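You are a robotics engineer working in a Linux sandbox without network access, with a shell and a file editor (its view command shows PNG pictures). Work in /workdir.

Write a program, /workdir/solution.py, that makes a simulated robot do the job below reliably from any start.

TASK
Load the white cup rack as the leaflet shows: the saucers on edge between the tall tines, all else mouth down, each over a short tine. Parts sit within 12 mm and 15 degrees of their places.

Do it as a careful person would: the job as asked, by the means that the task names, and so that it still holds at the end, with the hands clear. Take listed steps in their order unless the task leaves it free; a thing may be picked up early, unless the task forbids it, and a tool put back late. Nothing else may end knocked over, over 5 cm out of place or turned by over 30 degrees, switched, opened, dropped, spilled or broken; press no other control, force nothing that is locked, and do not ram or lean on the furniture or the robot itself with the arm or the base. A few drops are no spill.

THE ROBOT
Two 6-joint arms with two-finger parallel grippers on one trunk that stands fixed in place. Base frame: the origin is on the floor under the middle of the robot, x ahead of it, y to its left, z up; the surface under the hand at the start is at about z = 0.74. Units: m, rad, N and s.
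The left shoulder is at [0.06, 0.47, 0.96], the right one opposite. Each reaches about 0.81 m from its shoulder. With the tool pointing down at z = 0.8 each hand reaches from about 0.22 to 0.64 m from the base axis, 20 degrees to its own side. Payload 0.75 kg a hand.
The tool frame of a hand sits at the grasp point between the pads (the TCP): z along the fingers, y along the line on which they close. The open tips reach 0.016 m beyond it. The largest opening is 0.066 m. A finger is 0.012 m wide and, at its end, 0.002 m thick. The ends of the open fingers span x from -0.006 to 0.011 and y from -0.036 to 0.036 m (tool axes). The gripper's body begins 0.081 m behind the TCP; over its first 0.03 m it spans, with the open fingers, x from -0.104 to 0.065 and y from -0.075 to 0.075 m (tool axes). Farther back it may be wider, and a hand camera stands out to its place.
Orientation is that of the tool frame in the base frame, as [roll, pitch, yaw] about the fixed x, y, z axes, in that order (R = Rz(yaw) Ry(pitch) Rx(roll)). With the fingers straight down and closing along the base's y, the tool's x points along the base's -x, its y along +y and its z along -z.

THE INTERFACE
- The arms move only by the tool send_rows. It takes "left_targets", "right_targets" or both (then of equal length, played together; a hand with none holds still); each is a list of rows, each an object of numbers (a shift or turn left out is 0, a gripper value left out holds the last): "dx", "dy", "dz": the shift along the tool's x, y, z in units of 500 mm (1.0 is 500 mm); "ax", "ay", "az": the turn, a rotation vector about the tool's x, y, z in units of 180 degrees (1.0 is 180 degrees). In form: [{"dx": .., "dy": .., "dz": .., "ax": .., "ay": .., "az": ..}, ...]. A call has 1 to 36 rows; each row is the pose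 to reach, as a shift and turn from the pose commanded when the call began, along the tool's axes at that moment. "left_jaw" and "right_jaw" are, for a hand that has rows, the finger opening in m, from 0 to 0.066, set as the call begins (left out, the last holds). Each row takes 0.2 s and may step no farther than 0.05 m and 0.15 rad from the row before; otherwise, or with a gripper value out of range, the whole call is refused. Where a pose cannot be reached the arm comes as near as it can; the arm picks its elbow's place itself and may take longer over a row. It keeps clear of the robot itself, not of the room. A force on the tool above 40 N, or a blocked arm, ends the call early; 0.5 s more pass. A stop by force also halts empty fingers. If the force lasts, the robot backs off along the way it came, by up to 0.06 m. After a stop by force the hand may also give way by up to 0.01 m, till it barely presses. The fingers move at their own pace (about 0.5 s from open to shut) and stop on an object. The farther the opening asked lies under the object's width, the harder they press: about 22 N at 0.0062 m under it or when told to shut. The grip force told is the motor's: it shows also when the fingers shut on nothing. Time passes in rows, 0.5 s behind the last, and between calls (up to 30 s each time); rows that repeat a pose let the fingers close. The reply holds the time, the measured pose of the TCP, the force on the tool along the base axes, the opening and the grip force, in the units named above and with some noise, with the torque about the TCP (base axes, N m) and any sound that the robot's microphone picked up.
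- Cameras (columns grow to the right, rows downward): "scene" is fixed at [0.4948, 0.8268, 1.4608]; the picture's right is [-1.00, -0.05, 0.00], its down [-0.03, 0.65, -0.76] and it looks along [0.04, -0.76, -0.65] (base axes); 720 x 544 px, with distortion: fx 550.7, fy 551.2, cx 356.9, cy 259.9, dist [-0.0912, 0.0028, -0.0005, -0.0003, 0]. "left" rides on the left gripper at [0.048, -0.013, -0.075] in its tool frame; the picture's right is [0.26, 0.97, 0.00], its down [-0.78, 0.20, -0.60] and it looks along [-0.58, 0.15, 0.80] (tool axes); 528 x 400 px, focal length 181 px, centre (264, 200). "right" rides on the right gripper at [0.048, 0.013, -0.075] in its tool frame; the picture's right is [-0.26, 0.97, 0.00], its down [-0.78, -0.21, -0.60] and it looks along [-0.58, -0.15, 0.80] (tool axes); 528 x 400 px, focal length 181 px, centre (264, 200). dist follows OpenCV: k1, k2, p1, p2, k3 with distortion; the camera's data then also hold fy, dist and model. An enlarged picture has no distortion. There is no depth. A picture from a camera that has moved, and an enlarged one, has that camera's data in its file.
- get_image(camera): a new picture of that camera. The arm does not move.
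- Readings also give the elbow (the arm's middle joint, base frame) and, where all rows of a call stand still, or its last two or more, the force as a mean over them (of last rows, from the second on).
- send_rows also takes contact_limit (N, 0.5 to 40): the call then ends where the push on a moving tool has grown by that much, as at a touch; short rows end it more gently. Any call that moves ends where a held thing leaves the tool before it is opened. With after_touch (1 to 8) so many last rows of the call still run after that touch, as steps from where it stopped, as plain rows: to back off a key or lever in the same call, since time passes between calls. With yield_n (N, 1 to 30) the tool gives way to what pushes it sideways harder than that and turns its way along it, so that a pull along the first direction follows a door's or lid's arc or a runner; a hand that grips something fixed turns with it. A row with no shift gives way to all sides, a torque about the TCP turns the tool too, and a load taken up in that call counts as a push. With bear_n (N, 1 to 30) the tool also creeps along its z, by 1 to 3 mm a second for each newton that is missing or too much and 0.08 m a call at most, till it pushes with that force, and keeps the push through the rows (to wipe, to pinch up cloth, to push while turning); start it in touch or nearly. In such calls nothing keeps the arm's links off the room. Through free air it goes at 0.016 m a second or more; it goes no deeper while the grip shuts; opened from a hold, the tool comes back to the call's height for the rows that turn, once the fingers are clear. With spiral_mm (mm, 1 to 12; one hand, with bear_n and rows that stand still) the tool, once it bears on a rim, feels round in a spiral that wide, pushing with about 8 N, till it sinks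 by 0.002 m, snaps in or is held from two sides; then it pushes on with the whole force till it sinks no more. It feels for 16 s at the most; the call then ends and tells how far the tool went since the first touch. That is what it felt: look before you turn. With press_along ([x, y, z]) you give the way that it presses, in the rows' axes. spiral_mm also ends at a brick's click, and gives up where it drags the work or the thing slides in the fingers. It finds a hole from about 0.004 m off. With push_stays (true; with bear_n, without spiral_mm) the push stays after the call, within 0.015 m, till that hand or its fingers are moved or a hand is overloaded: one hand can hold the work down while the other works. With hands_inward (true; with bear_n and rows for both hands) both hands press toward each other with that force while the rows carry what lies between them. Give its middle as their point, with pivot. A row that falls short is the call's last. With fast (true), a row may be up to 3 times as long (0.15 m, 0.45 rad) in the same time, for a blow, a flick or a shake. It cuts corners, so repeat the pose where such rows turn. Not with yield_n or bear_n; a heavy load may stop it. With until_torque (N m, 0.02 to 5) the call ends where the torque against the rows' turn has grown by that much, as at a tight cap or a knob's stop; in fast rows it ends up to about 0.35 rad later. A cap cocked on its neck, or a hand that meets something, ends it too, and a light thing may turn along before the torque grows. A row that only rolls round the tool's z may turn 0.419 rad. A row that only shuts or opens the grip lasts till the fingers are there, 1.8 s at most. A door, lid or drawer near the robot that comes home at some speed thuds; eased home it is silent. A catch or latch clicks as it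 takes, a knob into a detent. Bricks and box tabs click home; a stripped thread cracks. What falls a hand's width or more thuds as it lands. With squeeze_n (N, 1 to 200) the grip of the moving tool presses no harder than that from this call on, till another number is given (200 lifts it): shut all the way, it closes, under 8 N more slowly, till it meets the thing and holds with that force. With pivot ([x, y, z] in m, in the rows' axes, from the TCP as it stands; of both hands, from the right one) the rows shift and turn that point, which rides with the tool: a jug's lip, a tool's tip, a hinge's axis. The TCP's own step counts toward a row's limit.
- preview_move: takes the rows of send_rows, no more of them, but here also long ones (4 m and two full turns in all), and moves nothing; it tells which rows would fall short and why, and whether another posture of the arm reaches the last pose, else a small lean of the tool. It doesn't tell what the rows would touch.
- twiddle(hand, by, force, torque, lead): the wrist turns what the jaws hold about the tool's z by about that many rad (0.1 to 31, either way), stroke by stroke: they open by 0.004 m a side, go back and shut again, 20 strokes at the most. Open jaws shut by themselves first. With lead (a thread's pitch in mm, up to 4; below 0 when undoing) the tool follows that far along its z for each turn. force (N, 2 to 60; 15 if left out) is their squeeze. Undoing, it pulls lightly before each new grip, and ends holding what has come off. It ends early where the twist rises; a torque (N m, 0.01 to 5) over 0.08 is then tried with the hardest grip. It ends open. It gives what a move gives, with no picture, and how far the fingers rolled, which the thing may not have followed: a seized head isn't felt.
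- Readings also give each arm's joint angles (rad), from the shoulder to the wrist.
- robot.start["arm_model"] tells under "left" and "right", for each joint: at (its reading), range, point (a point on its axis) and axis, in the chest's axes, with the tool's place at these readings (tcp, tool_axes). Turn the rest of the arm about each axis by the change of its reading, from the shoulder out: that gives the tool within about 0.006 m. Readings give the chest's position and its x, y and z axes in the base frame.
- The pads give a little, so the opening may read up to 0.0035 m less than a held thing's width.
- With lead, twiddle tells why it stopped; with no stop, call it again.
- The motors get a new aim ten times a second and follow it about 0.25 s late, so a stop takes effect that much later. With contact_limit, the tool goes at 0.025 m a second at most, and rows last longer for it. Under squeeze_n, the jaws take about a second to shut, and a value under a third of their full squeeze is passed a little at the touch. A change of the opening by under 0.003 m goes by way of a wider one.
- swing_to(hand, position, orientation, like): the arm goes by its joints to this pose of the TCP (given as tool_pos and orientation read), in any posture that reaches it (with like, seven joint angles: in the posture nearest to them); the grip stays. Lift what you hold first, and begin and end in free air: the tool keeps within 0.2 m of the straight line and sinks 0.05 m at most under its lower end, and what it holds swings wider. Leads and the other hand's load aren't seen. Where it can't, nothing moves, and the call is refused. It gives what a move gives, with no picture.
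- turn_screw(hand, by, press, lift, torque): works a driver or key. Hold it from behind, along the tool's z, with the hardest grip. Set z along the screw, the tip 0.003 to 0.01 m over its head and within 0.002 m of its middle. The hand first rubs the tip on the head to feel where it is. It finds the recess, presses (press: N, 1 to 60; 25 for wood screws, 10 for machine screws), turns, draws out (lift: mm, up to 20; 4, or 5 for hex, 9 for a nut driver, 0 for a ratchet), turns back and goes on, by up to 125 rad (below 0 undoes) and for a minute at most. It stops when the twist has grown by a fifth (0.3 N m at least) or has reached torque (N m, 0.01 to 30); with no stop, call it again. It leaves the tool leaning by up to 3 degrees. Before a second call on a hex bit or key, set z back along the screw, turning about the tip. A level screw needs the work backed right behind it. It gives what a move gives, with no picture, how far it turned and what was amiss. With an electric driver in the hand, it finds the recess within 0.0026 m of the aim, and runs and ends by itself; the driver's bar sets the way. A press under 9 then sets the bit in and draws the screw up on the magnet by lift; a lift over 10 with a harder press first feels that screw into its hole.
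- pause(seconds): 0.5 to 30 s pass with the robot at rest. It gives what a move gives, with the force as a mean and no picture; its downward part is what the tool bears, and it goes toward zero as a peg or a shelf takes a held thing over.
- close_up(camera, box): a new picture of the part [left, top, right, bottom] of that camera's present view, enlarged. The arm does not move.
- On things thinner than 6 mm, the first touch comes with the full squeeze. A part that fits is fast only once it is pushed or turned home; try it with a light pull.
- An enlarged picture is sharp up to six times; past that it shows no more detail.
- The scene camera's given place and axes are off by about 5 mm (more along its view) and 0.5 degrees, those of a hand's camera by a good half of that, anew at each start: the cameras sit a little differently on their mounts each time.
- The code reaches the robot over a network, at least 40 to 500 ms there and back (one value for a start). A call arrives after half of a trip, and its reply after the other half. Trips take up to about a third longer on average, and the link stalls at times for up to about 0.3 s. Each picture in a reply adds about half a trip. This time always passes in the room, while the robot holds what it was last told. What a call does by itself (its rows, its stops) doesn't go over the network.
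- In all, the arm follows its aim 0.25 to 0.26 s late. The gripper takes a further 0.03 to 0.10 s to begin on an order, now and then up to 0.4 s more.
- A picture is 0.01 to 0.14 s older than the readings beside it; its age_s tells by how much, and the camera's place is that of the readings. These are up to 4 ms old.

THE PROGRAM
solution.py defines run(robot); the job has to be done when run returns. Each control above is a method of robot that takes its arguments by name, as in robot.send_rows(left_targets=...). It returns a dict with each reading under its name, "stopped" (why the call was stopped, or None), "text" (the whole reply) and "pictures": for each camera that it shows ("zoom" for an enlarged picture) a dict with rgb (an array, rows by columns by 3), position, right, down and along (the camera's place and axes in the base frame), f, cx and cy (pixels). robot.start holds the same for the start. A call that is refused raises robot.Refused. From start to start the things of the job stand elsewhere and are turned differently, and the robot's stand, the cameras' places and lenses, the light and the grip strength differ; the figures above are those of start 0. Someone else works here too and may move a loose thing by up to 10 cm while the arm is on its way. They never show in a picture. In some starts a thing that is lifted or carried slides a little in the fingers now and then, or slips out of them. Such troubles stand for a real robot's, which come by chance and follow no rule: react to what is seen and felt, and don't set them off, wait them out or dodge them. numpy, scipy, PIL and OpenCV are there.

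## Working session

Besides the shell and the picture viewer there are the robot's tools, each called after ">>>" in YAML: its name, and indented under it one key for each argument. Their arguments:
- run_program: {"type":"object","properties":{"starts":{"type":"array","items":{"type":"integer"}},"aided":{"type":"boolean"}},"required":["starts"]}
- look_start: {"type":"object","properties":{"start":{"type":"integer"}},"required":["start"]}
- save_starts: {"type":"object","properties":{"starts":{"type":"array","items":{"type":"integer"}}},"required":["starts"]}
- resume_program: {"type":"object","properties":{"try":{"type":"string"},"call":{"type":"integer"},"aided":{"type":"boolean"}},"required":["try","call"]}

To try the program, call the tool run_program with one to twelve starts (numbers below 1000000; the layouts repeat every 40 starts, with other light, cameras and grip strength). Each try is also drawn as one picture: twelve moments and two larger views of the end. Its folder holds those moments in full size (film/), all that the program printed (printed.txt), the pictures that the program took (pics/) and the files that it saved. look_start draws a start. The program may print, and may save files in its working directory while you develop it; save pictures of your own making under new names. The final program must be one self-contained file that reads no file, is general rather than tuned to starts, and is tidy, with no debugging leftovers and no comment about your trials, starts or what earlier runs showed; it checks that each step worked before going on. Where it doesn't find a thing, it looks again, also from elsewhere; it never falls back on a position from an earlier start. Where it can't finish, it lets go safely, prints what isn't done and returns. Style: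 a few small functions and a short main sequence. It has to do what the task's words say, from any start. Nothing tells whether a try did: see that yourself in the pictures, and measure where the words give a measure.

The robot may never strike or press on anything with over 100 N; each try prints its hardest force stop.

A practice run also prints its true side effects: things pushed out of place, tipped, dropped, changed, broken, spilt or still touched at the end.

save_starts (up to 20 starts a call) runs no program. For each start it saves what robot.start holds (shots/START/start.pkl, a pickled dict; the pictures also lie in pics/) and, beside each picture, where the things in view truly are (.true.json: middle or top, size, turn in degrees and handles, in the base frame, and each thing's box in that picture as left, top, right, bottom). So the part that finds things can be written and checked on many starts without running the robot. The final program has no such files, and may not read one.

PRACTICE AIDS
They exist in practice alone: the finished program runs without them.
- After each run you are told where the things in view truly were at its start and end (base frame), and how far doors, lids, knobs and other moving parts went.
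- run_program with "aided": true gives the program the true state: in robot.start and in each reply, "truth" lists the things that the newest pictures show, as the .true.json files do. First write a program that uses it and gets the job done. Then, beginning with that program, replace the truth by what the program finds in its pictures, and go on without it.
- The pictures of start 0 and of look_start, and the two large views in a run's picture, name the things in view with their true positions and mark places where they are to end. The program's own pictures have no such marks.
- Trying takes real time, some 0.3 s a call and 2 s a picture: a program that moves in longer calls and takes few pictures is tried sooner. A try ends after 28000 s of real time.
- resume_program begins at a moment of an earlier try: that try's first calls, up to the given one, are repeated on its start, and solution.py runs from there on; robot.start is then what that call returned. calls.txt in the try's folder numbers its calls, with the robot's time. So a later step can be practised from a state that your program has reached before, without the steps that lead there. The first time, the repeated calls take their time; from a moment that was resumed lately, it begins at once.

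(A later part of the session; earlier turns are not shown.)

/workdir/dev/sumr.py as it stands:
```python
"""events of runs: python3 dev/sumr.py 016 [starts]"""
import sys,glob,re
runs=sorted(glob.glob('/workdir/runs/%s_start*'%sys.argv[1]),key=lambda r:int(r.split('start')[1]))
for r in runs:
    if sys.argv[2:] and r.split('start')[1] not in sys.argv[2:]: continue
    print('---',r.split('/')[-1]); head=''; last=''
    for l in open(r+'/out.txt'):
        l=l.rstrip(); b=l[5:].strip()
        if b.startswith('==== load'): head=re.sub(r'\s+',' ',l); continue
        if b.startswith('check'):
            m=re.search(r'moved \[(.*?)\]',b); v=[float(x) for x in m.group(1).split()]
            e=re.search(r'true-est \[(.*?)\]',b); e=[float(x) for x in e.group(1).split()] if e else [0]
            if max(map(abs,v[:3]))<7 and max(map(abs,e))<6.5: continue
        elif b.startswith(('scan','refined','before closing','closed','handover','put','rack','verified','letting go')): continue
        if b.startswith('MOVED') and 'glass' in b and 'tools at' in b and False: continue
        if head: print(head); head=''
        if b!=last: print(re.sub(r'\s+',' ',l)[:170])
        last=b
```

>>> run_program:
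  starts: [0,10,15,34,27,13,38,4]
  aided: true

```text
start 0: the program ran to its end; ended at 2875 s after 1167 calls; force stops 0; side effects: none; picture: runs/023_start0/film.png
truly, at the start (base frame, m): espresso saucer middle [0.62, 0.449, 0.808], turned -90.0 degrees; espresso saucer middle [0.62, 0.403, 0.808], turned -90.0 degrees; espresso saucer middle [0.62, 0.357, 0.808], turned -90.0 degrees; espresso saucer middle [0.62, 0.311, 0.808], turned -90.0 degrees; espresso cup middle [0.505, 0.43, 0.775], turned -90.0 degrees; espresso cup middle [0.505, 0.335, 0.775], turned -90.0 degrees; espresso cup middle [0.413, 0.43, 0.775], turned -90.0 degrees; espresso cup middle [0.393, 0.352, 0.775], turned 76.0 degrees; shot glass middle [0.657, -0.191, 0.778], turned 22.0 degrees; shot glass middle [0.779, -0.284, 0.76], turned 104.0 degrees; shot glass middle [0.573, -0.225, 0.778], turned -90.0 degrees; shot glass middle [0.629, -0.446, 0.77], turned 159.0 degrees; egg cup middle [0.488, -0.23, 0.77], turned -90.0 degrees; egg cup middle [0.488, -0.322, 0.77], turned -90.0 degrees; egg cup middle [0.406, -0.23, 0.77], turned -90.0 degrees; egg cup middle [0.406, -0.322, 0.77], turned -90.0 degrees
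truly, at the end (base frame, m): espresso saucer middle [0.604, 0.154, 0.817], turned -10.0 degrees; espresso saucer middle [0.604, 0.064, 0.817], turned 177.0 degrees; espresso saucer middle [0.604, 0.109, 0.817], turned 2.0 degrees; espresso saucer middle [0.604, 0.199, 0.817], turned 0.0 degrees; espresso cup middle [0.433, 0.191, 0.783], turned -38.0 degrees; espresso cup middle [0.497, 0.105, 0.783], turned -154.0 degrees; espresso cup middle [0.496, 0.192, 0.783], turned -12.0 degrees; espresso cup middle [0.432, 0.103, 0.783], turned -125.0 degrees; shot glass middle [0.564, -0.09, 0.786], turned -127.0 degrees; shot glass middle [0.63, -0.014, 0.786], turned -72.0 degrees; shot glass middle [0.629, -0.092, 0.786], turned 177.0 degrees; shot glass middle [0.565, -0.012, 0.786], turned 73.0 degrees; egg cup middle [0.428, -0.013, 0.778], turned 3.0 degrees; egg cup middle [0.432, -0.09, 0.778], turned 133.0 degrees; egg cup middle [0.495, -0.014, 0.778], turned 85.0 degrees; egg cup middle [0.497, -0.091, 0.778], turned -104.0 degrees

start 10: the program ran to its end; ended at 7032 s after 2359 calls; force stops 0; side effects: none; picture: runs/023_start10/film.png
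truly, at the start (base frame, m): espresso saucer middle [0.62, 0.399, 0.808], turned -90.0 degrees; espresso saucer middle [0.62, 0.353, 0.808], turned -90.0 degrees; espresso saucer middle [0.62, 0.307, 0.808], turned -90.0 degrees; espresso saucer middle [0.62, 0.261, 0.808], turned -90.0 degrees; espresso cup middle [0.505, 0.38, 0.775], turned -90.0 degrees; espresso cup middle [0.505, 0.285, 0.775], turned -90.0 degrees; espresso cup middle [0.419, 0.397, 0.775], turned 5.0 degrees; espresso cup middle [0.413, 0.285, 0.775], turned -90.0 degrees; shot glass middle [0.694, -0.34, 0.778], turned 37.0 degrees; shot glass middle [0.663, -0.476, 0.77], turned -34.0 degrees; shot glass middle [0.777, -0.292, 0.77], turned 177.0 degrees; shot glass middle [0.628, -0.246, 0.778], turned -33.0 degrees; egg cup middle [0.505, -0.261, 0.77], turned 134.0 degrees; egg cup middle [0.488, -0.372, 0.77], turned -90.0 degrees; egg cup middle [0.422, -0.26, 0.77], turned 83.0 degrees; egg cup middle [0.406, -0.372, 0.77], turned -90.0 degrees
truly, at the end (base frame, m): espresso saucer middle [0.604, 0.149, 0.818], turned -174.0 degrees; espresso saucer middle [0.604, 0.104, 0.817], turned -2.0 degrees; espresso saucer middle [0.604, 0.059, 0.817], turned -1.0 degrees; espresso saucer middle [0.604, 0.014, 0.817], turned -10.0 degrees; espresso cup middle [0.498, 0.052, 0.783], turned -159.0 degrees; espresso cup middle [0.432, 0.143, 0.783], turned 107.0 degrees; espresso cup middle [0.496, 0.141, 0.783], turned -73.0 degrees; espresso cup middle [0.433, 0.053, 0.783], turned 152.0 degrees; shot glass middle [0.631, -0.142, 0.786], turned -29.0 degrees; shot glass middle [0.631, -0.063, 0.786], turned -63.0 degrees; shot glass middle [1.011, -0.371, 0.76], turned 40.0 degrees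; shot glass middle [0.565, -0.062, 0.786], turned -163.0 degrees; egg cup middle [0.497, -0.064, 0.778], turned 130.0 degrees; egg cup middle [0.433, -0.143, 0.778], turned 119.0 degrees; egg cup middle [0.498, -0.142, 0.778], turned 42.0 degrees; egg cup middle [0.432, -0.062, 0.778], turned 12.0 degrees

start 15: the program ran to its end; ended at 4464 s after 1633 calls; force stops 0; side effects: none; picture: runs/023_start15/film.png
truly, at the start (base frame, m): espresso saucer middle [0.62, 0.349, 0.808], turned -90.0 degrees; espresso saucer middle [0.62, 0.303, 0.808], turned -90.0 degrees; espresso saucer middle [0.62, 0.257, 0.808], turned -90.0 degrees; espresso saucer middle [0.62, 0.211, 0.808], turned -90.0 degrees; espresso cup middle [0.505, 0.33, 0.775], turned -90.0 degrees; espresso cup middle [0.505, 0.235, 0.775], turned -90.0 degrees; espresso cup middle [0.413, 0.33, 0.775], turned -90.0 degrees; espresso cup middle [0.413, 0.235, 0.775], turned -90.0 degrees; shot glass middle [0.776, -0.307, 0.76], turned -62.0 degrees; shot glass middle [0.755, -0.49, 0.77], turned -110.0 degrees; shot glass middle [0.653, -0.436, 0.778], turned -12.0 degrees; shot glass middle [0.449, -0.532, 0.77], turned 105.0 degrees; egg cup middle [0.488, -0.33, 0.77], turned -90.0 degrees; egg cup middle [0.488, -0.422, 0.77], turned -90.0 degrees; egg cup middle [0.406, -0.33, 0.77], turned -90.0 degrees; egg cup middle [0.406, -0.422, 0.77], turned -90.0 degrees
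truly, at the end (base frame, m): espresso saucer middle [0.605, 0.054, 0.817], turned -3.0 degrees; espresso saucer middle [0.605, 0.009, 0.817], turned -177.0 degrees; espresso saucer middle [0.605, -0.036, 0.817], turned 1.0 degrees; espresso saucer middle [0.605, 0.099, 0.817], turned -6.0 degrees; espresso cup middle [0.431, 0.007, 0.783], turned 138.0 degrees; espresso cup middle [0.497, 0.002, 0.783], turned -169.0 degrees; espresso cup middle [0.429, 0.092, 0.783], turned -104.0 degrees; espresso cup middle [0.498, 0.092, 0.783], turned 117.0 degrees; shot glass middle [0.628, -0.192, 0.786], turned 22.0 degrees; shot glass middle [0.96, -0.376, 0.76], turned -33.0 degrees; shot glass middle [0.566, -0.116, 0.786], turned 43.0 degrees; shot glass middle [0.631, -0.115, 0.786], turned 5.0 degrees; egg cup middle [0.43, -0.193, 0.778], turned -119.0 degrees; egg cup middle [0.497, -0.114, 0.778], turned -106.0 degrees; egg cup middle [0.431, -0.117, 0.778], turned 136.0 degrees; egg cup middle [0.497, -0.193, 0.778], turned 113.0 degrees

start 34: the program ran to its end; ended at 2718 s after 1044 calls; force stops 0; side effects: none; picture: runs/023_start34/film.png
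truly, at the start (base frame, m): espresso saucer middle [0.57, 0.299, 0.808], turned -90.0 degrees; espresso saucer middle [0.57, 0.253, 0.808], turned -90.0 degrees; espresso saucer middle [0.57, 0.207, 0.808], turned -90.0 degrees; espresso saucer middle [0.57, 0.161, 0.808], turned -90.0 degrees; espresso cup middle [0.455, 0.28, 0.775], turned -90.0 degrees; espresso cup middle [0.455, 0.185, 0.775], turned -90.0 degrees; espresso cup middle [0.381, 0.277, 0.775], turned 179.0 degrees; espresso cup middle [0.363, 0.185, 0.775], turned -90.0 degrees; shot glass middle [0.507, -0.464, 0.778], turned 66.0 degrees; shot glass middle [0.405, -0.572, 0.77], turned -100.0 degrees; shot glass middle [0.603, -0.509, 0.778], turned 152.0 degrees; shot glass middle [0.741, -0.457, 0.77], turned 2.0 degrees; egg cup middle [0.438, -0.38, 0.77], turned -90.0 degrees; egg cup middle [0.423, -0.454, 0.77], turned -104.0 degrees; egg cup middle [0.356, -0.38, 0.77], turned -90.0 degrees; egg cup middle [0.337, -0.475, 0.77], turned -13.0 degrees
truly, at the end (base frame, m): espresso saucer middle [0.555, 0.004, 0.817], turned 0.0 degrees; espresso saucer middle [0.554, 0.049, 0.817], turned -5.0 degrees; espresso saucer middle [0.554, -0.086, 0.817], turned -1.0 degrees; espresso saucer middle [0.554, -0.041, 0.817], turned 0.0 degrees; espresso cup middle [0.447, 0.041, 0.783], turned -146.0 degrees; espresso cup middle [0.448, -0.046, 0.783], turned -176.0 degrees; espresso cup middle [0.379, 0.044, 0.783], turned -88.0 degrees; espresso cup middle [0.38, -0.047, 0.783], turned 168.0 degrees; shot glass middle [0.581, -0.164, 0.786], turned -169.0 degrees; shot glass middle [0.512, -0.162, 0.786], turned -71.0 degrees; shot glass middle [0.582, -0.239, 0.786], turned -134.0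 degrees; shot glass middle [0.514, -0.239, 0.786], turned 59.0 degrees; egg cup middle [0.446, -0.164, 0.778], turned 153.0 degrees; egg cup middle [0.447, -0.241, 0.778], turned -114.0 degrees; egg cup middle [0.381, -0.164, 0.778], turned 166.0 degrees; egg cup middle [0.382, -0.24, 0.778], turned 78.0 degrees

start 27: the program ran to its end; ended at 3511 s after 1219 calls; force stops 0; side effects: none; picture: runs/023_start27/film.png
truly, at the start (base frame, m): espresso saucer middle [0.57, 0.449, 0.808], turned -90.0 degrees; espresso saucer middle [0.57, 0.403, 0.808], turned -90.0 degrees; espresso saucer middle [0.57, 0.357, 0.808], turned -90.0 degrees; espresso saucer middle [0.57, 0.311, 0.808], turned -90.0 degrees; espresso cup middle [0.455, 0.43, 0.775], turned -90.0 degrees; espresso cup middle [0.455, 0.335, 0.775], turned -90.0 degrees; espresso cup middle [0.366, 0.446, 0.775], turned -92.0 degrees; espresso cup middle [0.363, 0.335, 0.775], turned -90.0 degrees; shot glass middle [0.671, -0.449, 0.76], turned -51.0 degrees; shot glass middle [0.637, -0.323, 0.778], turned -1.0 degrees; shot glass middle [0.731, -0.259, 0.76], turned 79.0 degrees; shot glass middle [0.465, -0.452, 0.76], turned 1.0 degrees; egg cup middle [0.438, -0.23, 0.77], turned -90.0 degrees; egg cup middle [0.419, -0.323, 0.77], turned 90.0 degrees; egg cup middle [0.355, -0.208, 0.77], turned -15.0 degrees; egg cup middle [0.356, -0.322, 0.77], turned -90.0 degrees
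truly, at the end (base frame, m): espresso saucer middle [0.552, 0.057, 0.817], turned 1.0 degrees; espresso saucer middle [0.553, 0.103, 0.817], turned -6.0 degrees; espresso cup middle [0.449, 0.099, 0.783], turned -133.0 degrees; espresso cup middle [0.379, 0.101, 0.783], turned 59.0 degrees; shot glass middle [0.509, -0.096, 0.786], turned 79.0 degrees; shot glass middle [0.51, -0.019, 0.786], turned -62.0 degrees; shot glass middle [0.576, -0.097, 0.786], turned -41.0 degrees; shot glass middle [0.575, -0.012, 0.786], turned -112.0 degrees; egg cup middle [0.377, -0.094, 0.778], turned -62.0 degrees; egg cup middle [0.445, -0.018, 0.778], turned 128.0 degrees; egg cup middle [0.378, -0.017, 0.778], turned -24.0 degrees; egg cup middle [0.443, -0.095, 0.778], turned -58.0 degrees

start 13: the program ran to its end; ended at 2615 s after 1080 calls; force stops 0; side effects: none; picture: runs/023_start13/film.png
truly, at the start (base frame, m): espresso saucer middle [0.57, 0.349, 0.808], turned -90.0 degrees; espresso saucer middle [0.57, 0.303, 0.808], turned -90.0 degrees; espresso saucer middle [0.57, 0.257, 0.808], turned -90.0 degrees; espresso saucer middle [0.57, 0.211, 0.808], turned -90.0 degrees; espresso cup middle [0.443, 0.317, 0.775], turned 135.0 degrees; espresso cup middle [0.455, 0.235, 0.775], turned -90.0 degrees; espresso cup middle [0.355, 0.321, 0.775], turned 106.0 degrees; espresso cup middle [0.363, 0.235, 0.775], turned -90.0 degrees; shot glass middle [0.725, -0.387, 0.759], turned -95.0 degrees; shot glass middle [0.526, -0.389, 0.778], turned 86.0 degrees; shot glass middle [0.72, -0.511, 0.76], turned 55.0 degrees; shot glass middle [0.537, -0.326, 0.778], turned -5.0 degrees; egg cup middle [0.438, -0.33, 0.77], turned -90.0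 degrees; egg cup middle [0.438, -0.422, 0.77], turned -90.0 degrees; egg cup middle [0.356, -0.33, 0.77], turned -90.0 degrees; egg cup middle [0.341, -0.439, 0.77], turned 57.0 degrees
truly, at the end (base frame, m): espresso saucer middle [0.554, -0.036, 0.817], turned 0.0 degrees; espresso saucer middle [0.554, 0.054, 0.817], turned -4.0 degrees; espresso saucer middle [0.554, 0.009, 0.817], turned -2.0 degrees; espresso saucer middle [0.554, 0.099, 0.817], turned -2.0 degrees; espresso cup middle [0.446, 0.092, 0.783], turned -33.0 degrees; espresso cup middle [0.446, 0.004, 0.783], turned 25.0 degrees; espresso cup middle [0.381, 0.094, 0.783], turned -35.0 degrees; espresso cup middle [0.381, 0.005, 0.783], turned 107.0 degrees; shot glass middle [0.579, -0.193, 0.786], turned 142.0 degrees; shot glass middle [0.512, -0.112, 0.786], turned -35.0 degrees; shot glass middle [0.578, -0.115, 0.786], turned -9.0 degrees; shot glass middle [0.514, -0.19, 0.786], turned 73.0 degrees; egg cup middle [0.379, -0.115, 0.778], turned -71.0 degrees; egg cup middle [0.446, -0.191, 0.778], turned -158.0 degrees; egg cup middle [0.379, -0.191, 0.778], turned -1.0 degrees; egg cup middle [0.446, -0.114, 0.778], turned -40.0 degrees

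start 38: the program ran to its end; ended at 2602 s after 1017 calls; force stops 0; side effects: none; picture: runs/023_start38/film.png
truly, at the start (base frame, m): espresso saucer middle [0.57, 0.399, 0.808], turned -90.0 degrees; espresso saucer middle [0.57, 0.353, 0.808], turned -90.0 degrees; espresso saucer middle [0.57, 0.307, 0.808], turned -90.0 degrees; espresso saucer middle [0.57, 0.261, 0.808], turned -90.0 degrees; espresso cup middle [0.442, 0.381, 0.775], turned 19.0 degrees; espresso cup middle [0.455, 0.285, 0.775], turned -90.0 degrees; espresso cup middle [0.363, 0.38, 0.775], turned -90.0 degrees; espresso cup middle [0.339, 0.301, 0.775], turned 152.0 degrees; shot glass middle [0.724, -0.29, 0.76], turned -84.0 degrees; shot glass middle [0.656, -0.482, 0.76], turned 34.0 degrees; shot glass middle [0.343, -0.496, 0.76], turned -175.0 degrees; shot glass middle [0.502, -0.255, 0.778], turned -14.0 degrees; egg cup middle [0.43, -0.294, 0.77], turned 107.0 degrees; egg cup middle [0.438, -0.372, 0.77], turned -90.0 degrees; egg cup middle [0.356, -0.28, 0.77], turned -90.0 degrees; egg cup middle [0.356, -0.372, 0.77], turned -90.0 degrees
truly, at the end (base frame, m): espresso saucer middle [0.554, 0.059, 0.818], turned -1.0 degrees; espresso saucer middle [0.554, 0.104, 0.817], turned -9.0 degrees; espresso saucer middle [0.554, 0.149, 0.817], turned -8.0 degrees; espresso saucer middle [0.554, 0.014, 0.817], turned -178.0 degrees; espresso cup middle [0.38, 0.139, 0.783], turned -22.0 degrees; espresso cup middle [0.447, 0.053, 0.783], turned 151.0 degrees; espresso cup middle [0.382, 0.051, 0.783], turned 174.0 degrees; espresso cup middle [0.447, 0.143, 0.783], turned -58.0 degrees; shot glass middle [0.58, -0.064, 0.786], turned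 47.0 degrees; shot glass middle [0.579, -0.142, 0.786], turned -149.0 degrees; shot glass middle [0.513, -0.065, 0.786], turned 95.0 degrees; shot glass middle [0.514, -0.143, 0.786], turned 62.0 degrees; egg cup middle [0.449, -0.141, 0.778], turned 171.0 degrees; egg cup middle [0.38, -0.066, 0.778], turned -38.0 degrees; egg cup middle [0.38, -0.142, 0.778], turned -173.0 degrees; egg cup middle [0.445, -0.063, 0.778], turned -6.0 degrees

start 4: the program ran to its end; ended at 9617 s after 3524 calls; force stops 1, the hardest at 40 N; side effects: none; picture: runs/023_start4/film.png
truly, at the start (base frame, m): espresso saucer middle [0.52, 0.449, 0.808], turned -90.0 degrees; espresso saucer middle [0.52, 0.403, 0.808], turned -90.0 degrees; espresso saucer middle [0.52, 0.357, 0.808], turned -90.0 degrees; espresso saucer middle [0.52, 0.311, 0.808], turned -90.0 degrees; espresso cup middle [0.405, 0.43, 0.775], turned -90.0 degrees; espresso cup middle [0.405, 0.335, 0.775], turned -90.0 degrees; espresso cup middle [0.313, 0.43, 0.775], turned -90.0 degrees; espresso cup middle [0.313, 0.335, 0.775], turned -90.0 degrees; shot glass middle [0.53, -0.316, 0.778], turned -167.0 degrees; shot glass middle [0.672, -0.205, 0.77], turned -47.0 degrees; shot glass middle [0.67, -0.377, 0.77], turned 21.0 degrees; shot glass middle [0.285, -0.421, 0.77], turned 53.0 degrees; egg cup middle [0.379, -0.238, 0.77], turned -124.0 degrees; egg cup middle [0.388, -0.322, 0.77], turned -90.0 degrees; egg cup middle [0.306, -0.23, 0.77], turned -90.0 degrees; egg cup middle [0.293, -0.317, 0.77], turned 103.0 degrees
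truly, at the end (base frame, m): espresso saucer middle [0.389, 0.044, 0.763], turned -55.0 degrees; espresso saucer middle [0.504, 0.108, 0.817], turned -4.0 degrees; espresso saucer middle [0.504, 0.064, 0.817], turned -180.0 degrees; espresso saucer middle [0.504, 0.153, 0.817], turned -3.0 degrees; espresso cup middle [0.33, 0.104, 0.783], turned 135.0 degrees; espresso cup middle [0.405, 0.137, 0.78], turned 164.0 degrees; espresso cup middle [0.397, 0.192, 0.783], turned 158.0 degrees; espresso cup middle [0.332, 0.192, 0.783], turned 0.0 degrees; shot glass middle [0.53, -0.014, 0.786], turned -21.0 degrees; shot glass middle [0.461, -0.015, 0.786], turned -123.0 degrees; shot glass middle [0.53, -0.092, 0.786], turned 17.0 degrees; shot glass middle [0.464, -0.094, 0.786], turned 179.0 degrees; egg cup middle [0.4, -0.103, 0.778], turned -147.0 degrees; egg cup middle [0.33, -0.015, 0.778], turned 153.0 degrees; egg cup middle [0.399, -0.058, 0.776], turned 13.0 degrees; egg cup middle [0.33, -0.092, 0.778], turned 131.0 degrees
```

```bash
cd /workdir; cp -r src bak/src_023; grep -H "DROPPED\|CORRUPT\|rack has\|not done\|Traceback\|RECBUG" runs/023_start*/out.txt | sed 's/runs.023_start//; s/.out.txt//; s/  */ /g' | cut -c1-130
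```

```text
0: 58 CORRUPT [-38.3 -58.6 0. 0. 0. 0.6]
0: 75 DROPPED from 88 w 0.0 true-est [ -0.3 -3.1 -83.4] tilt true 89 est 90 yaw -172
0: 100 DROPPED from 42 w 0.1 true-est [ 2.4 -7. -36.8] tilt true 98 est 89 yaw 100
0: 149 the rack has been moved
0: 372 DROPPED from 80 w 0.1 true-est [ -0.4 0.1 -78.1] tilt true 0 est 1 yaw 77
0: 464 DROPPED from 66 w 0.0 true-est [ 0.7 0.3 -64.1] tilt true 0 est 2 yaw -90
0: 725 DROPPED from 45 w 0.1 true-est [ -2.2 -1.1 -38.3] tilt true 0 est 1 yaw -90
0: 916 DROPPED from 61 w 0.0 true-est [ -0.6 -0.5 -55.4] tilt true 0 est 1 yaw -91
0: 940 DROPPED from 48 w 0.0 true-est [ -3.2 -1. -48.9] tilt true 0 est 2 yaw -89
10: 57 CORRUPT [65.8 23.9 0. 0. 0. -9.1]
10: 85 the rack has been moved
10: 98 the rack has been moved
10: 213 DROPPED from 78 w 0.1 true-est [ 3.5 -2.7 -75.3] tilt true 92 est 89 yaw -178
10: 562 DROPPED from 78 w 0.0 true-est [-81.4 -43.7 -74.1] tilt true 0 est 7 yaw 37
10: 659 DROPPED from 49 w 43.5 true-est [ 0.5 2. -45.2] tilt true 0 est 1 yaw 37
10:1432 DROPPED from 47 w 0.0 true-est [ 1.6 1.5 -48.4] tilt true 0 est 3 yaw -90
10:2359 not done: a place for one shot glass is not filled
13: 58 CORRUPT [36.7 59.6 0. 0. 0. 1. ]
13: 119 the rack has been moved
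13: 163 DROPPED from 39 w 0.2 true-est [ -1.8 -2.1 -37.7] tilt true 88 est 90 yaw -117
13: 225 DROPPED from 45 w 0.0 true-est [ 1.4 -1. -42.4] tilt true 88 est 88 yaw -166
13: 382 DROPPED from 53 w 0.0 true-est [ -1.1 0.4 -51.9] tilt true 0 est 3 yaw -90
13: 449 DROPPED from 43 w 0.0 true-est [ -1.2 -1.6 -40.4] tilt true 0 est 3 yaw 105
13: 740 DROPPED from 63 w 0.0 true-est [ -1.4 -0.3 -61.1] tilt true 0 est 1 yaw -5
15: 57 CORRUPT [ 2.7 -13.7 0. 0. 0. 0.3]
15: 156 the rack has been moved
15: 193 DROPPED from 44 w 0.0 true-est [ 2.3 -1.8 -40.1] tilt true 88 est 90 yaw -166
15: 217 DROPPED from 36 w 0.0 true-est [ 0.1 -1.3 -34.5] tilt true 88 est 89 yaw -81
15: 242 DROPPED from 86 w 0.0 true-est [ 2.7 -0.9 -89.8] tilt true 89 est 88 yaw -175
15: 493 DROPPED from 63 w 0.1 true-est [ 0.8 1.6 -61.5] tilt true 0 est 1 yaw -91
15: 517 DROPPED from 51 w 0.3 true-est [ 0.6 2.5 -50.4] tilt true 0 est 3 yaw -90
15: 655 DROPPED from 77 w 0.0 true-est [ -3.7 -2.8 -71.1] tilt true 84 est 85 yaw -62
15: 834 DROPPED from 55 w 0.0 true-est [-36.4 9.3 -58.6] tilt true 68 est 1 yaw -108
15: 866 DROPPED from 63 w 0.0 true-est [182.3 113.9 -67.6] tilt true 84 est 70 yaw 167
15:1633 not done: a place for one shot glass is not filled
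27: 58 CORRUPT [-45.7 53. 0. 0. 0. -9.8]
27: 74 DROPPED from 68 w 0.2 true-est [ -0.6 -2.8 -65.6] tilt true 90 est 89 yaw 177
27: 107 the rack has been moved
27: 505 DROPPED from 84 w 0.1 true-est [ -1.2 1.1 -81.6] tilt true 84 est 84 yaw 0
27: 892 the rack has been moved
27:1062 DROPPED from 70 w 0.3 true-est [ -0.2 0.5 -67.8] tilt true 0 est 1 yaw -91
34: 59 CORRUPT [ 8. -11.5 0. 0. 0. -0. ]
34: 75 DROPPED from 73 w 0.1 true-est [ -2.7 0.6 -75. ] tilt true 88 est 89 yaw -170
34: 154 the rack has been moved
34: 354 DROPPED from 74 w 0.2 true-est [ -1.5 0.7 -73.3] tilt true 0 est 3 yaw -87
34: 417 DROPPED from 52 w 0.0 true-est [ -1.5 0.1 -53.9] tilt true 0 est 2 yaw 179
34: 537 DROPPED from 83 w 0.0 true-est [ -3. 0.8 -83.6] tilt true 0 est 0 yaw -100
34: 903 DROPPED from 82 w 0.0 true-est [ -3.9 0.8 -82.9] tilt true 0 est 3 yaw -15
38: 57 CORRUPT [67.7 17.9 0. 0. 0. 4.9]
38: 73 DROPPED from 41 w 0.3 true-est [ -0. 1. -39.2] tilt true 88 est 89 yaw -162
38: 97 DROPPED from 45 w 0.1 true-est [ -1.3 1.1 -46.2] tilt true 89 est 90 yaw -171
38: 186 the rack has been moved
38: 225 DROPPED from 62 w 0.3 true-est [ -1.3 0.9 -63.9] tilt true 88 est 90 yaw -167
38: 346 DROPPED from 85 w 0.1 true-est [ -1.9 4.7 -88.5] tilt true 0 est 3 yaw 19
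38: 584 DROPPED from 78 w 0.2 true-est [ 1.5 0.4 -76.1] tilt true 84 est 85 yaw 37
38: 822 DROPPED from 49 w 0.2 true-est [ -1.6 -0.1 -50.9] tilt true 0 est 2 yaw -90
4: 58 CORRUPT [-66.8 20.9 0. 0. 0. -0.2]
4: 153 the rack has been moved
4: 207 DROPPED from 50 w 0.1 true-est [ -2.2 0.8 -49.3] tilt true 89 est 89 yaw -4
4: 231 DROPPED from 54 w 0.0 true-est [ -0.9 -0.2 -53.7] tilt true 88 est 89 yaw -99
4: 882 DROPPED from 33 w 2.8 true-est [ 21.4 -13.6 -22.4] tilt true 2 est 3 yaw -82
4:1239 DROPPED from 32 w 51.9 true-est [ -2.3 1.1 -30.8] tilt true 1 est 4 yaw -87
4:1285 DROPPED from 88 w 0.1 true-est [ -1.5 -0.1 -87.7] tilt true 0 est 4 yaw -90
4:1397 DROPPED from 83 w 0.0 true-est [ -1.3 -0. -83. ] tilt true 0 est 1 yaw 52
4:1723 DROPPED from 33 w 0.0 true-est [ -0.8 -1.2 -34.7] tilt true 0 est 5 yaw 104
4:1866 DROPPED from 74 w 0.0 true-est [ 0.4 0.9 -74. ] tilt true 0 est 6 yaw -89
4:2827 DROPPED from 47 w 0.0 true-est [ -1.4 0.3 -47.7] tilt true 180 est 177 yaw -20
4:3524 not done: a place for one saucer is not filled
4:3524 not done: a place for one espresso cup is not filled
4:3524 not done: a place for one egg cup is not filled
4:3524 not done: a place for one egg cup is not filled
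```

```bash
cd /workdir; python3 dev/sumr.py 023 4 | grep -v "rack view\|belief\|TEXT" | cut -c1-150 | head -70
```

```text
--- 023_start4
 58 ==== load saucer [74.3 12.5 69. ] t 158
 58 CORRUPT [-66.8 20.9 0. 0. 0. -0.2]
 91 MOVED espresso saucer [47. 18. 63.] tilt 82 tools at [58, 183]
 92 MOVED espresso saucer [53. 14. 37.] tilt 36 tools at [154, 192]
 94 NOT THERE aucer [ 2.9 -2.7 -1.9 1.4 -0.9 -0.1] fit 0.02 true-est [-24.4 4.5 -30.1] tilt true 36 est 91 yaw -72
 99 NOT THERE aucer [ 0.9 -6.5 1.7 3.5 -0.6 0.9] fit 0.11 true-est [-22.4 8.3 -33.7] tilt true 36 est 93 yaw -72
 99 the saucer is not at its place
 110 the saucer cannot be reached
 141 approach missed [ 5.8 -1.1 9.9] [ 5.8 0.8 8.9 -1. -1.8 0.4] force [5.4, -2.9, 15.3] q2 0.99
 141 something is in the left hand's way
 153 the rack has been moved
 191 ==== load saucer [74.3 57.5 69. ] t 484
 207 DROPPED from 50 w 0.1 true-est [ -2.2 0.8 -49.3] tilt true 89 est 89 yaw -4
 208 the saucer has left the left hand
 231 DROPPED from 54 w 0.0 true-est [ -0.9 -0.2 -53.7] tilt true 88 est 89 yaw -99
 232 the saucer has left the left hand
 275 ==== load saucer [ 74.3 102.5 69. ] t 664
 311 ==== load saucer [ 74.3 147.5 69. ] t 732
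 363 no saucer is to be seen
 850 ==== load espresso cup [-33. 53.5 35. ] t 2168
 856 MOVED espresso cup [-80. 234. 27.] tilt 0 tools at [104, 739]
 858 the espresso cup has been moved
 882 DROPPED from 33 w 2.8 true-est [ 21.4 -13.6 -22.4] tilt true 2 est 3 yaw -82
 883 the espresso cup has left the left hand
 885 MOVED espresso cup [-56. 220. 94.] tilt 1 tools at [42, 705]
 886 MOVED espresso cup [-54. 220. 27.] tilt 0 tools at [323, 729]
 917 MOVED espresso saucer [-6. 30. 31.] tilt 29 tools at [448, 154]
 925 approach missed [ 2.5 5.9 19. ] [ 4.2 6.6 16.7 3.2 -1.9 0.7] force [10.4, 18.9, 20.1] q2 0.93
 925 something is in the right hand's way
 929 MOVED espresso saucer [-6. 21. 30.] tilt 28 tools at [454, 121]
 966 check right w 47.5 moved [-9.6 3.7 -0.3 -0.8 -2.1 -4.7] phi 148 h -13 off 11.9 fit 0.52 true-est [ 4.7 -3.6 -1.7](tool) tilt true 175 est 177 yaw
 973 approach missed [ 6.4 0.7 12.1] [ 6.9 1.2 12.2 1.3 -1.6 0.2] force [13.1, 19.2, 13.2] q2 0.80
 973 something is in the right hand's way
1016 approach missed [ 1.7 3.6 15. ] [ 4.6 5.7 14.5 2.9 -1.7 0.9] force [7.2, 16.3, 16.0] q2 0.96
1016 something is in the right hand's way
1020 MOVED espresso saucer [-8. 17. 30.] tilt 27 tools at [455, 123]
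1060 approach missed [ 2.5 4.9 15.1] [ 3.5 5.4 15. 2.9 -1.7 0.7] force [9.8, 16.8, 16.2] q2 1.02
1060 something is in the right hand's way
1064 MOVED espresso saucer [-12. 11. 28.] tilt 25 tools at [460, 122]
1108 approach missed [ 0.1 3.6 11.4] [ 1.6 3.4 10.7 2.5 -1. 0.7] force [6.9, 17.0, 14.7] q2 1.03
1108 something is in the right hand's way
1112 MOVED espresso saucer [-16. 5. 26.] tilt 23 tools at [465, 88]
1148 approach missed [1. 1.6 9.9] [ 1.9 2.7 9.2 1.5 -1.2 0.4] force [9.3, 16.1, 14.5] q2 0.87
1148 something is in the right hand's way
1152 MOVED espresso saucer [-24. -5. 15.] tilt 0 tools at [477, 90]
1174 MOVED espresso cup [-26. 62. 43.] tilt 155 tools at [176, 17]
1177 NOT THERE o cup [ 7.2 1.5 0.7 -20.8 -0.4 -2.5] fit 0.45 true-est [0.3 6.7 7.3] tilt true 155 est 159 yaw -138
1182 NOT THERE o cup [ 7. 12.5 3.5 -6.5 1.9 9. ] fit 0.38 true-est [ 0.5 -4.3 4.5] tilt true 155 est 173 yaw -138
1182 the espresso cup is not at its place
1197 the espresso cup is not where it was
1197 ==== load espresso cup [-33. 141.5 35. ] t 3182
1205 MOVED espresso cup [-26. 67. 43.] tilt 158 tools at [5, 588]
1209 MOVED espresso saucer [-24. -5. 20.] tilt 12 tools at [76, 539]
1226 ==== load espresso cup [-99. 53.5 35. ] t 3243
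1239 DROPPED from 32 w 51.9 true-est [ -2.3 1.1 -30.8] tilt true 1 est 4 yaw -87
1248 check left w 51.9 moved [ 0.2 -4.2 31.2 2.8 3.7 2.9] phi 5 h 31 off 1.8 fit 0.51 true-est [ 0.1 0.4 -0.2](tool) tilt true 74 est 74 yaw -15
1271 ==== load espresso cup [-99. 141.5 35. ] t 3360
1285 DROPPED from 88 w 0.1 true-est [ -1.5 -0.1 -87.7] tilt true 0 est 4 yaw -90
1286 the espresso cup has left the left hand
1365 ==== load shot glass [ 99. -65. 38.] t 3618
1397 DROPPED from 83 w 0.0 true-est [ -1.3 -0. -83. ] tilt true 0 est 1 yaw 52
1398 the shot glass has left the right hand
1475 ==== load shot glass [ 99. -142. 38.] t 3929
1546 ==== load shot glass [ 33. -65. 38.] t 4112
1585 MOVED espresso saucer [-20. -8. 26.] tilt 23 tools at [78, 243]
1589 MOVED shot glass [112. -62. 40.] tilt 174 tools at [93, 192]
1589 MOVED shot glass [ 62. -64. 32.] tilt 98 tools at [46, 183]
1592 NOT THERE glass [ 9.4 3.1 8.6 0.3 -4. 1.6] fit 0.34 true-est [ 19.1 -0.4 -14.6] tilt true 99 est 176 yaw -79
1597 NOT THERE glass [18. 3.1 0.4 0.9 -0.9 4.2] fit 0.37 true-est [10.5 -0.5 -6.4] tilt true 99 est 179 yaw -79
```

```bash
cd /workdir; export OMP_NUM_THREADS=1 OPENBLAS_NUM_THREADS=1; for s in 4 15 34 10 27; do echo == $s; grep "rack view\|belief\|rack has\|CORRUPT\|letting go\|in the.*way" runs/023_start$s/out.txt | sed 's/  */ /g' | head -16 | cut -c1-140; done; grep -c "rack view" runs/023*/out.txt
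```

```text
== 4
 58 CORRUPT [-66.8 20.9 0. 0. 0. -0.2]
 77 belief [-66.8 20.9 0. 0. 0. -0.2]
 79 rack view 1 252 [ 1.1 0.3 -0.9 0.1 -0.7 0.1] 0 0
 88 belief [-66.8 20.9 0. 0. 0. -0.2]
 90 rack view 1 265 [ 0.7 -0.1 -0.8 0.3 -0.7 0.2] 0 0
 90 letting go true-est [-1.4 0.6 1.6] tilt true 90 est 90 yaw 0
 131 belief [-66.8 20.9 0. 0. 0. -0.2]
 141 something is in the left hand's way
 149 belief [-66.8 20.9 0. 0. 0. -0.2]
 151 rack view 1 220 [ 2.3 1.9 -7.1 1.6 -2.4 0.6] 0 0
 153 rack view 2 404 [ 1.3 -4.5 1.1 0.6 -0.1 0.1] 659 [ 67.3 -21.6 0.7 0.4 0. 0.1]
 153 the rack has been moved
 173 belief [ 0.5 -0.6 0. 0. 0. -0. ]
 186 belief [ 0.5 -0.6 0. 0. 0. -0. ]
 187 letting go true-est [-0.5 1.8 0.4] tilt true 89 est 90 yaw -180
 258 belief [ 0.5 -0.6 0. 0. 0. -0. ]
== 15
 57 CORRUPT [ 2.7 -13.7 0. 0. 0. 0.3]
 87 belief [ 2.7 -13.7 0. 0. 0. 0.3]
 89 rack view 1 146 [-2.8 1.1 -1.4 0.3 -0.7 -0.2] 0 0
 91 rack view 2 555 [-2.7 2.4 0.1 0.1 -0.2 -0.2] 0 0
 102 something is in the right hand's way
 110 belief [ 2.7 -13.7 0. 0. 0. 0.3]
 121 something is in the right hand's way
 129 belief [ 2.7 -13.7 0. 0. 0. 0.3]
 131 rack view 1 151 [-2.2 0.5 -1.2 0.3 -0.4 -0.2] 0 0
 133 rack view 2 584 [-2.4 0.7 -0. 0. -0.2 -0.2] 0 0
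 144 something is in the right hand's way
 152 belief [ 2.7 -13.7 0. 0. 0. 0.3]
 154 rack view 1 154 [-2.3 1.1 -1.5 0.1 -0.4 -0.4] 0 0
 156 rack view 2 557 [-2.5 1.8 0.2 -0. -0. -0.3] 782 [-2.6 13.7 0.3 -0.1 0. -0.3]
 156 the rack has been moved
 164 belief [ 0.1 -0. 0. 0. 0. 0. ]
== 34
 59 CORRUPT [ 8. -11.5 0. 0. 0. -0. ]
 113 belief [ 8. -11.5 0. 0. 0. -0. ]
 115 rack view 1 100 [-1.9 -2.2 14.3 0.3 0.5 -0.1] 0 0
 117 rack view 2 347 [-7.7 11. 0.4 -0.1 0.2 -0.1] 0 0
 119 rack view 3 193 [ 0.6 2. -2.9 -0.2 3.1 -0.2] 0 0
 123 something is in the right hand's way
 131 belief [ 8. -11.5 0. 0. 0. -0. ]
 137 something is in the right hand's way
 145 belief [ 8. -11.5 0. 0. 0. -0. ]
 147 rack view 1 99 [-0.1 -2.2 11.1 1.3 0.1 0.5] 0 0
 149 rack view 2 168 [-0. 3.8 -0.6 -0.2 -0.1 0.1] 0 0
 152 rack view 3 268 [-1.8 2.2 -5.6 -1.2 0.3 -1.5] 813 [-7.9 11.5 -0.1 -0.1 0.2 -0. ]
 154 rack view 4 429 [-3.9 -5.9 -4.4 -0.2 -1.4 -0.1] 599 [-8. 11.7 -0.2 -0.2 -0.5 -0. ]
 154 the rack has been moved
 161 belief [-0. 0.2 0. 0. 0. -0.1]
 176 belief [-0. 0.2 0. 0. 0. -0.1]
== 10
 57 CORRUPT [65.8 23.9 0. 0. 0. -9.1]
 75 belief [65.8 23.9 0. 0. 0. -9.1]
 77 rack view 1 0 [ 0. 0. 0. -0. 0. -0.] 0 0
 79 rack view 2 87 [ 1.1 5.6 -3.7 -0.1 1. 0.5] 0 0
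 81 rack view 3 61 [ 2.2 2.2 -3.8 -0.1 -0.7 -0.5] 748 [-65.6 -24.8 0.3 -0.2 -0.4 8.9]
 83 rack view 4 77 [ 1.1 6.7 -1.1 1. 0.1 0.5] 300 [-198.6 65.4 3.9 -1.1 6. 9.1]
 85 rack view 5 63 [ 1.1 5.4 -2.2 0.2 0.9 0.2] 305 [-198.8 65.5 3.8 -1. 6.3 9.1]
 85 the rack has been moved
 92 belief [-133. 89.4 0. 0. 0. 0. ]
 94 rack view 1 115 [ 0. -0.1 0.2 0.5 -0.3 0.3] 0 0
 96 rack view 2 275 [ 1.6 1.8 1.7 -0.1 0. -0.2] 653 [134.5 -88.4 1.1 0.1 0. -0. ]
 98 rack view 3 300 [ 2. 1.6 1. 0.2 0.3 -0. ] 702 [134.3 -88.7 0.7 -0.1 0.1 -0.2]
 98 the rack has been moved
 105 belief [ 1.3 0.7 0. 0. 0. -0.2]
 124 belief [ 1.3 0.7 0. 0. 0. -0.2]
 125 letting go true-est [-1.1 1.5 -1.4] tilt true 91 est 90 yaw -2
== 27
 58 CORRUPT [-45.7 53. 0. 0. 0. -9.8]
 100 belief [-45.7 53. 0. 0. 0. -9.8]
 102 rack view 1 64 [ 0.1 -2.8 -6.6 2.7 -3. 1.6] 0 0
 104 rack view 2 85 [ 0.4 -1.6 1.9 2.2 1.2 -0.2] 864 [ 45.2 -53.3 -0. 0.2 0. 9.7]
 107 rack view 3 116 [-3.4 1.8 10.7 -1.4 4.5 0.1] 798 [ 45.5 -53.3 -0.2 0.2 0.1 9.8]
 107 the rack has been moved
 132 belief [-0.2 -0.3 0. 0. 0. -0. ]
 134 rack view 1 74 [ 0.8 0.2 -2.7 0. -0.9 -0.2] 0 0
 137 rack view 2 650 [-0. -0.3 -0.1 -0.2 -0.1 -0.1] 655 [-0. -0.3 -0. -0.2 -0.1 -0.1]
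 154 belief [-0.2 -0.3 0. 0. 0. -0. ]
 155 letting go true-est [-3.8 1.9 -2.8] tilt true 91 est 91 yaw 3
 174 belief [-0.2 -0.3 0. 0. 0. -0. ]
 181 belief [-0.2 -0.3 0. 0. 0. -0. ]
 182 letting go true-est [ 0.1 0.2 -0. ] tilt true 91 est 90 yaw 3
 201 belief [-0.2 -0.3 0. 0. 0. -0. ]
 216 belief [-0.2 -0.3 0. 0. 0. -0. ]
runs/023_start0/out.txt:10
runs/023_start10/out.txt:13
runs/023_start13/out.txt:22
runs/023_start15/out.txt:14
runs/023_start27/out.txt:28
runs/023_start34/out.txt:19
runs/023_start38/out.txt:16
runs/023_start4/out.txt:24
```

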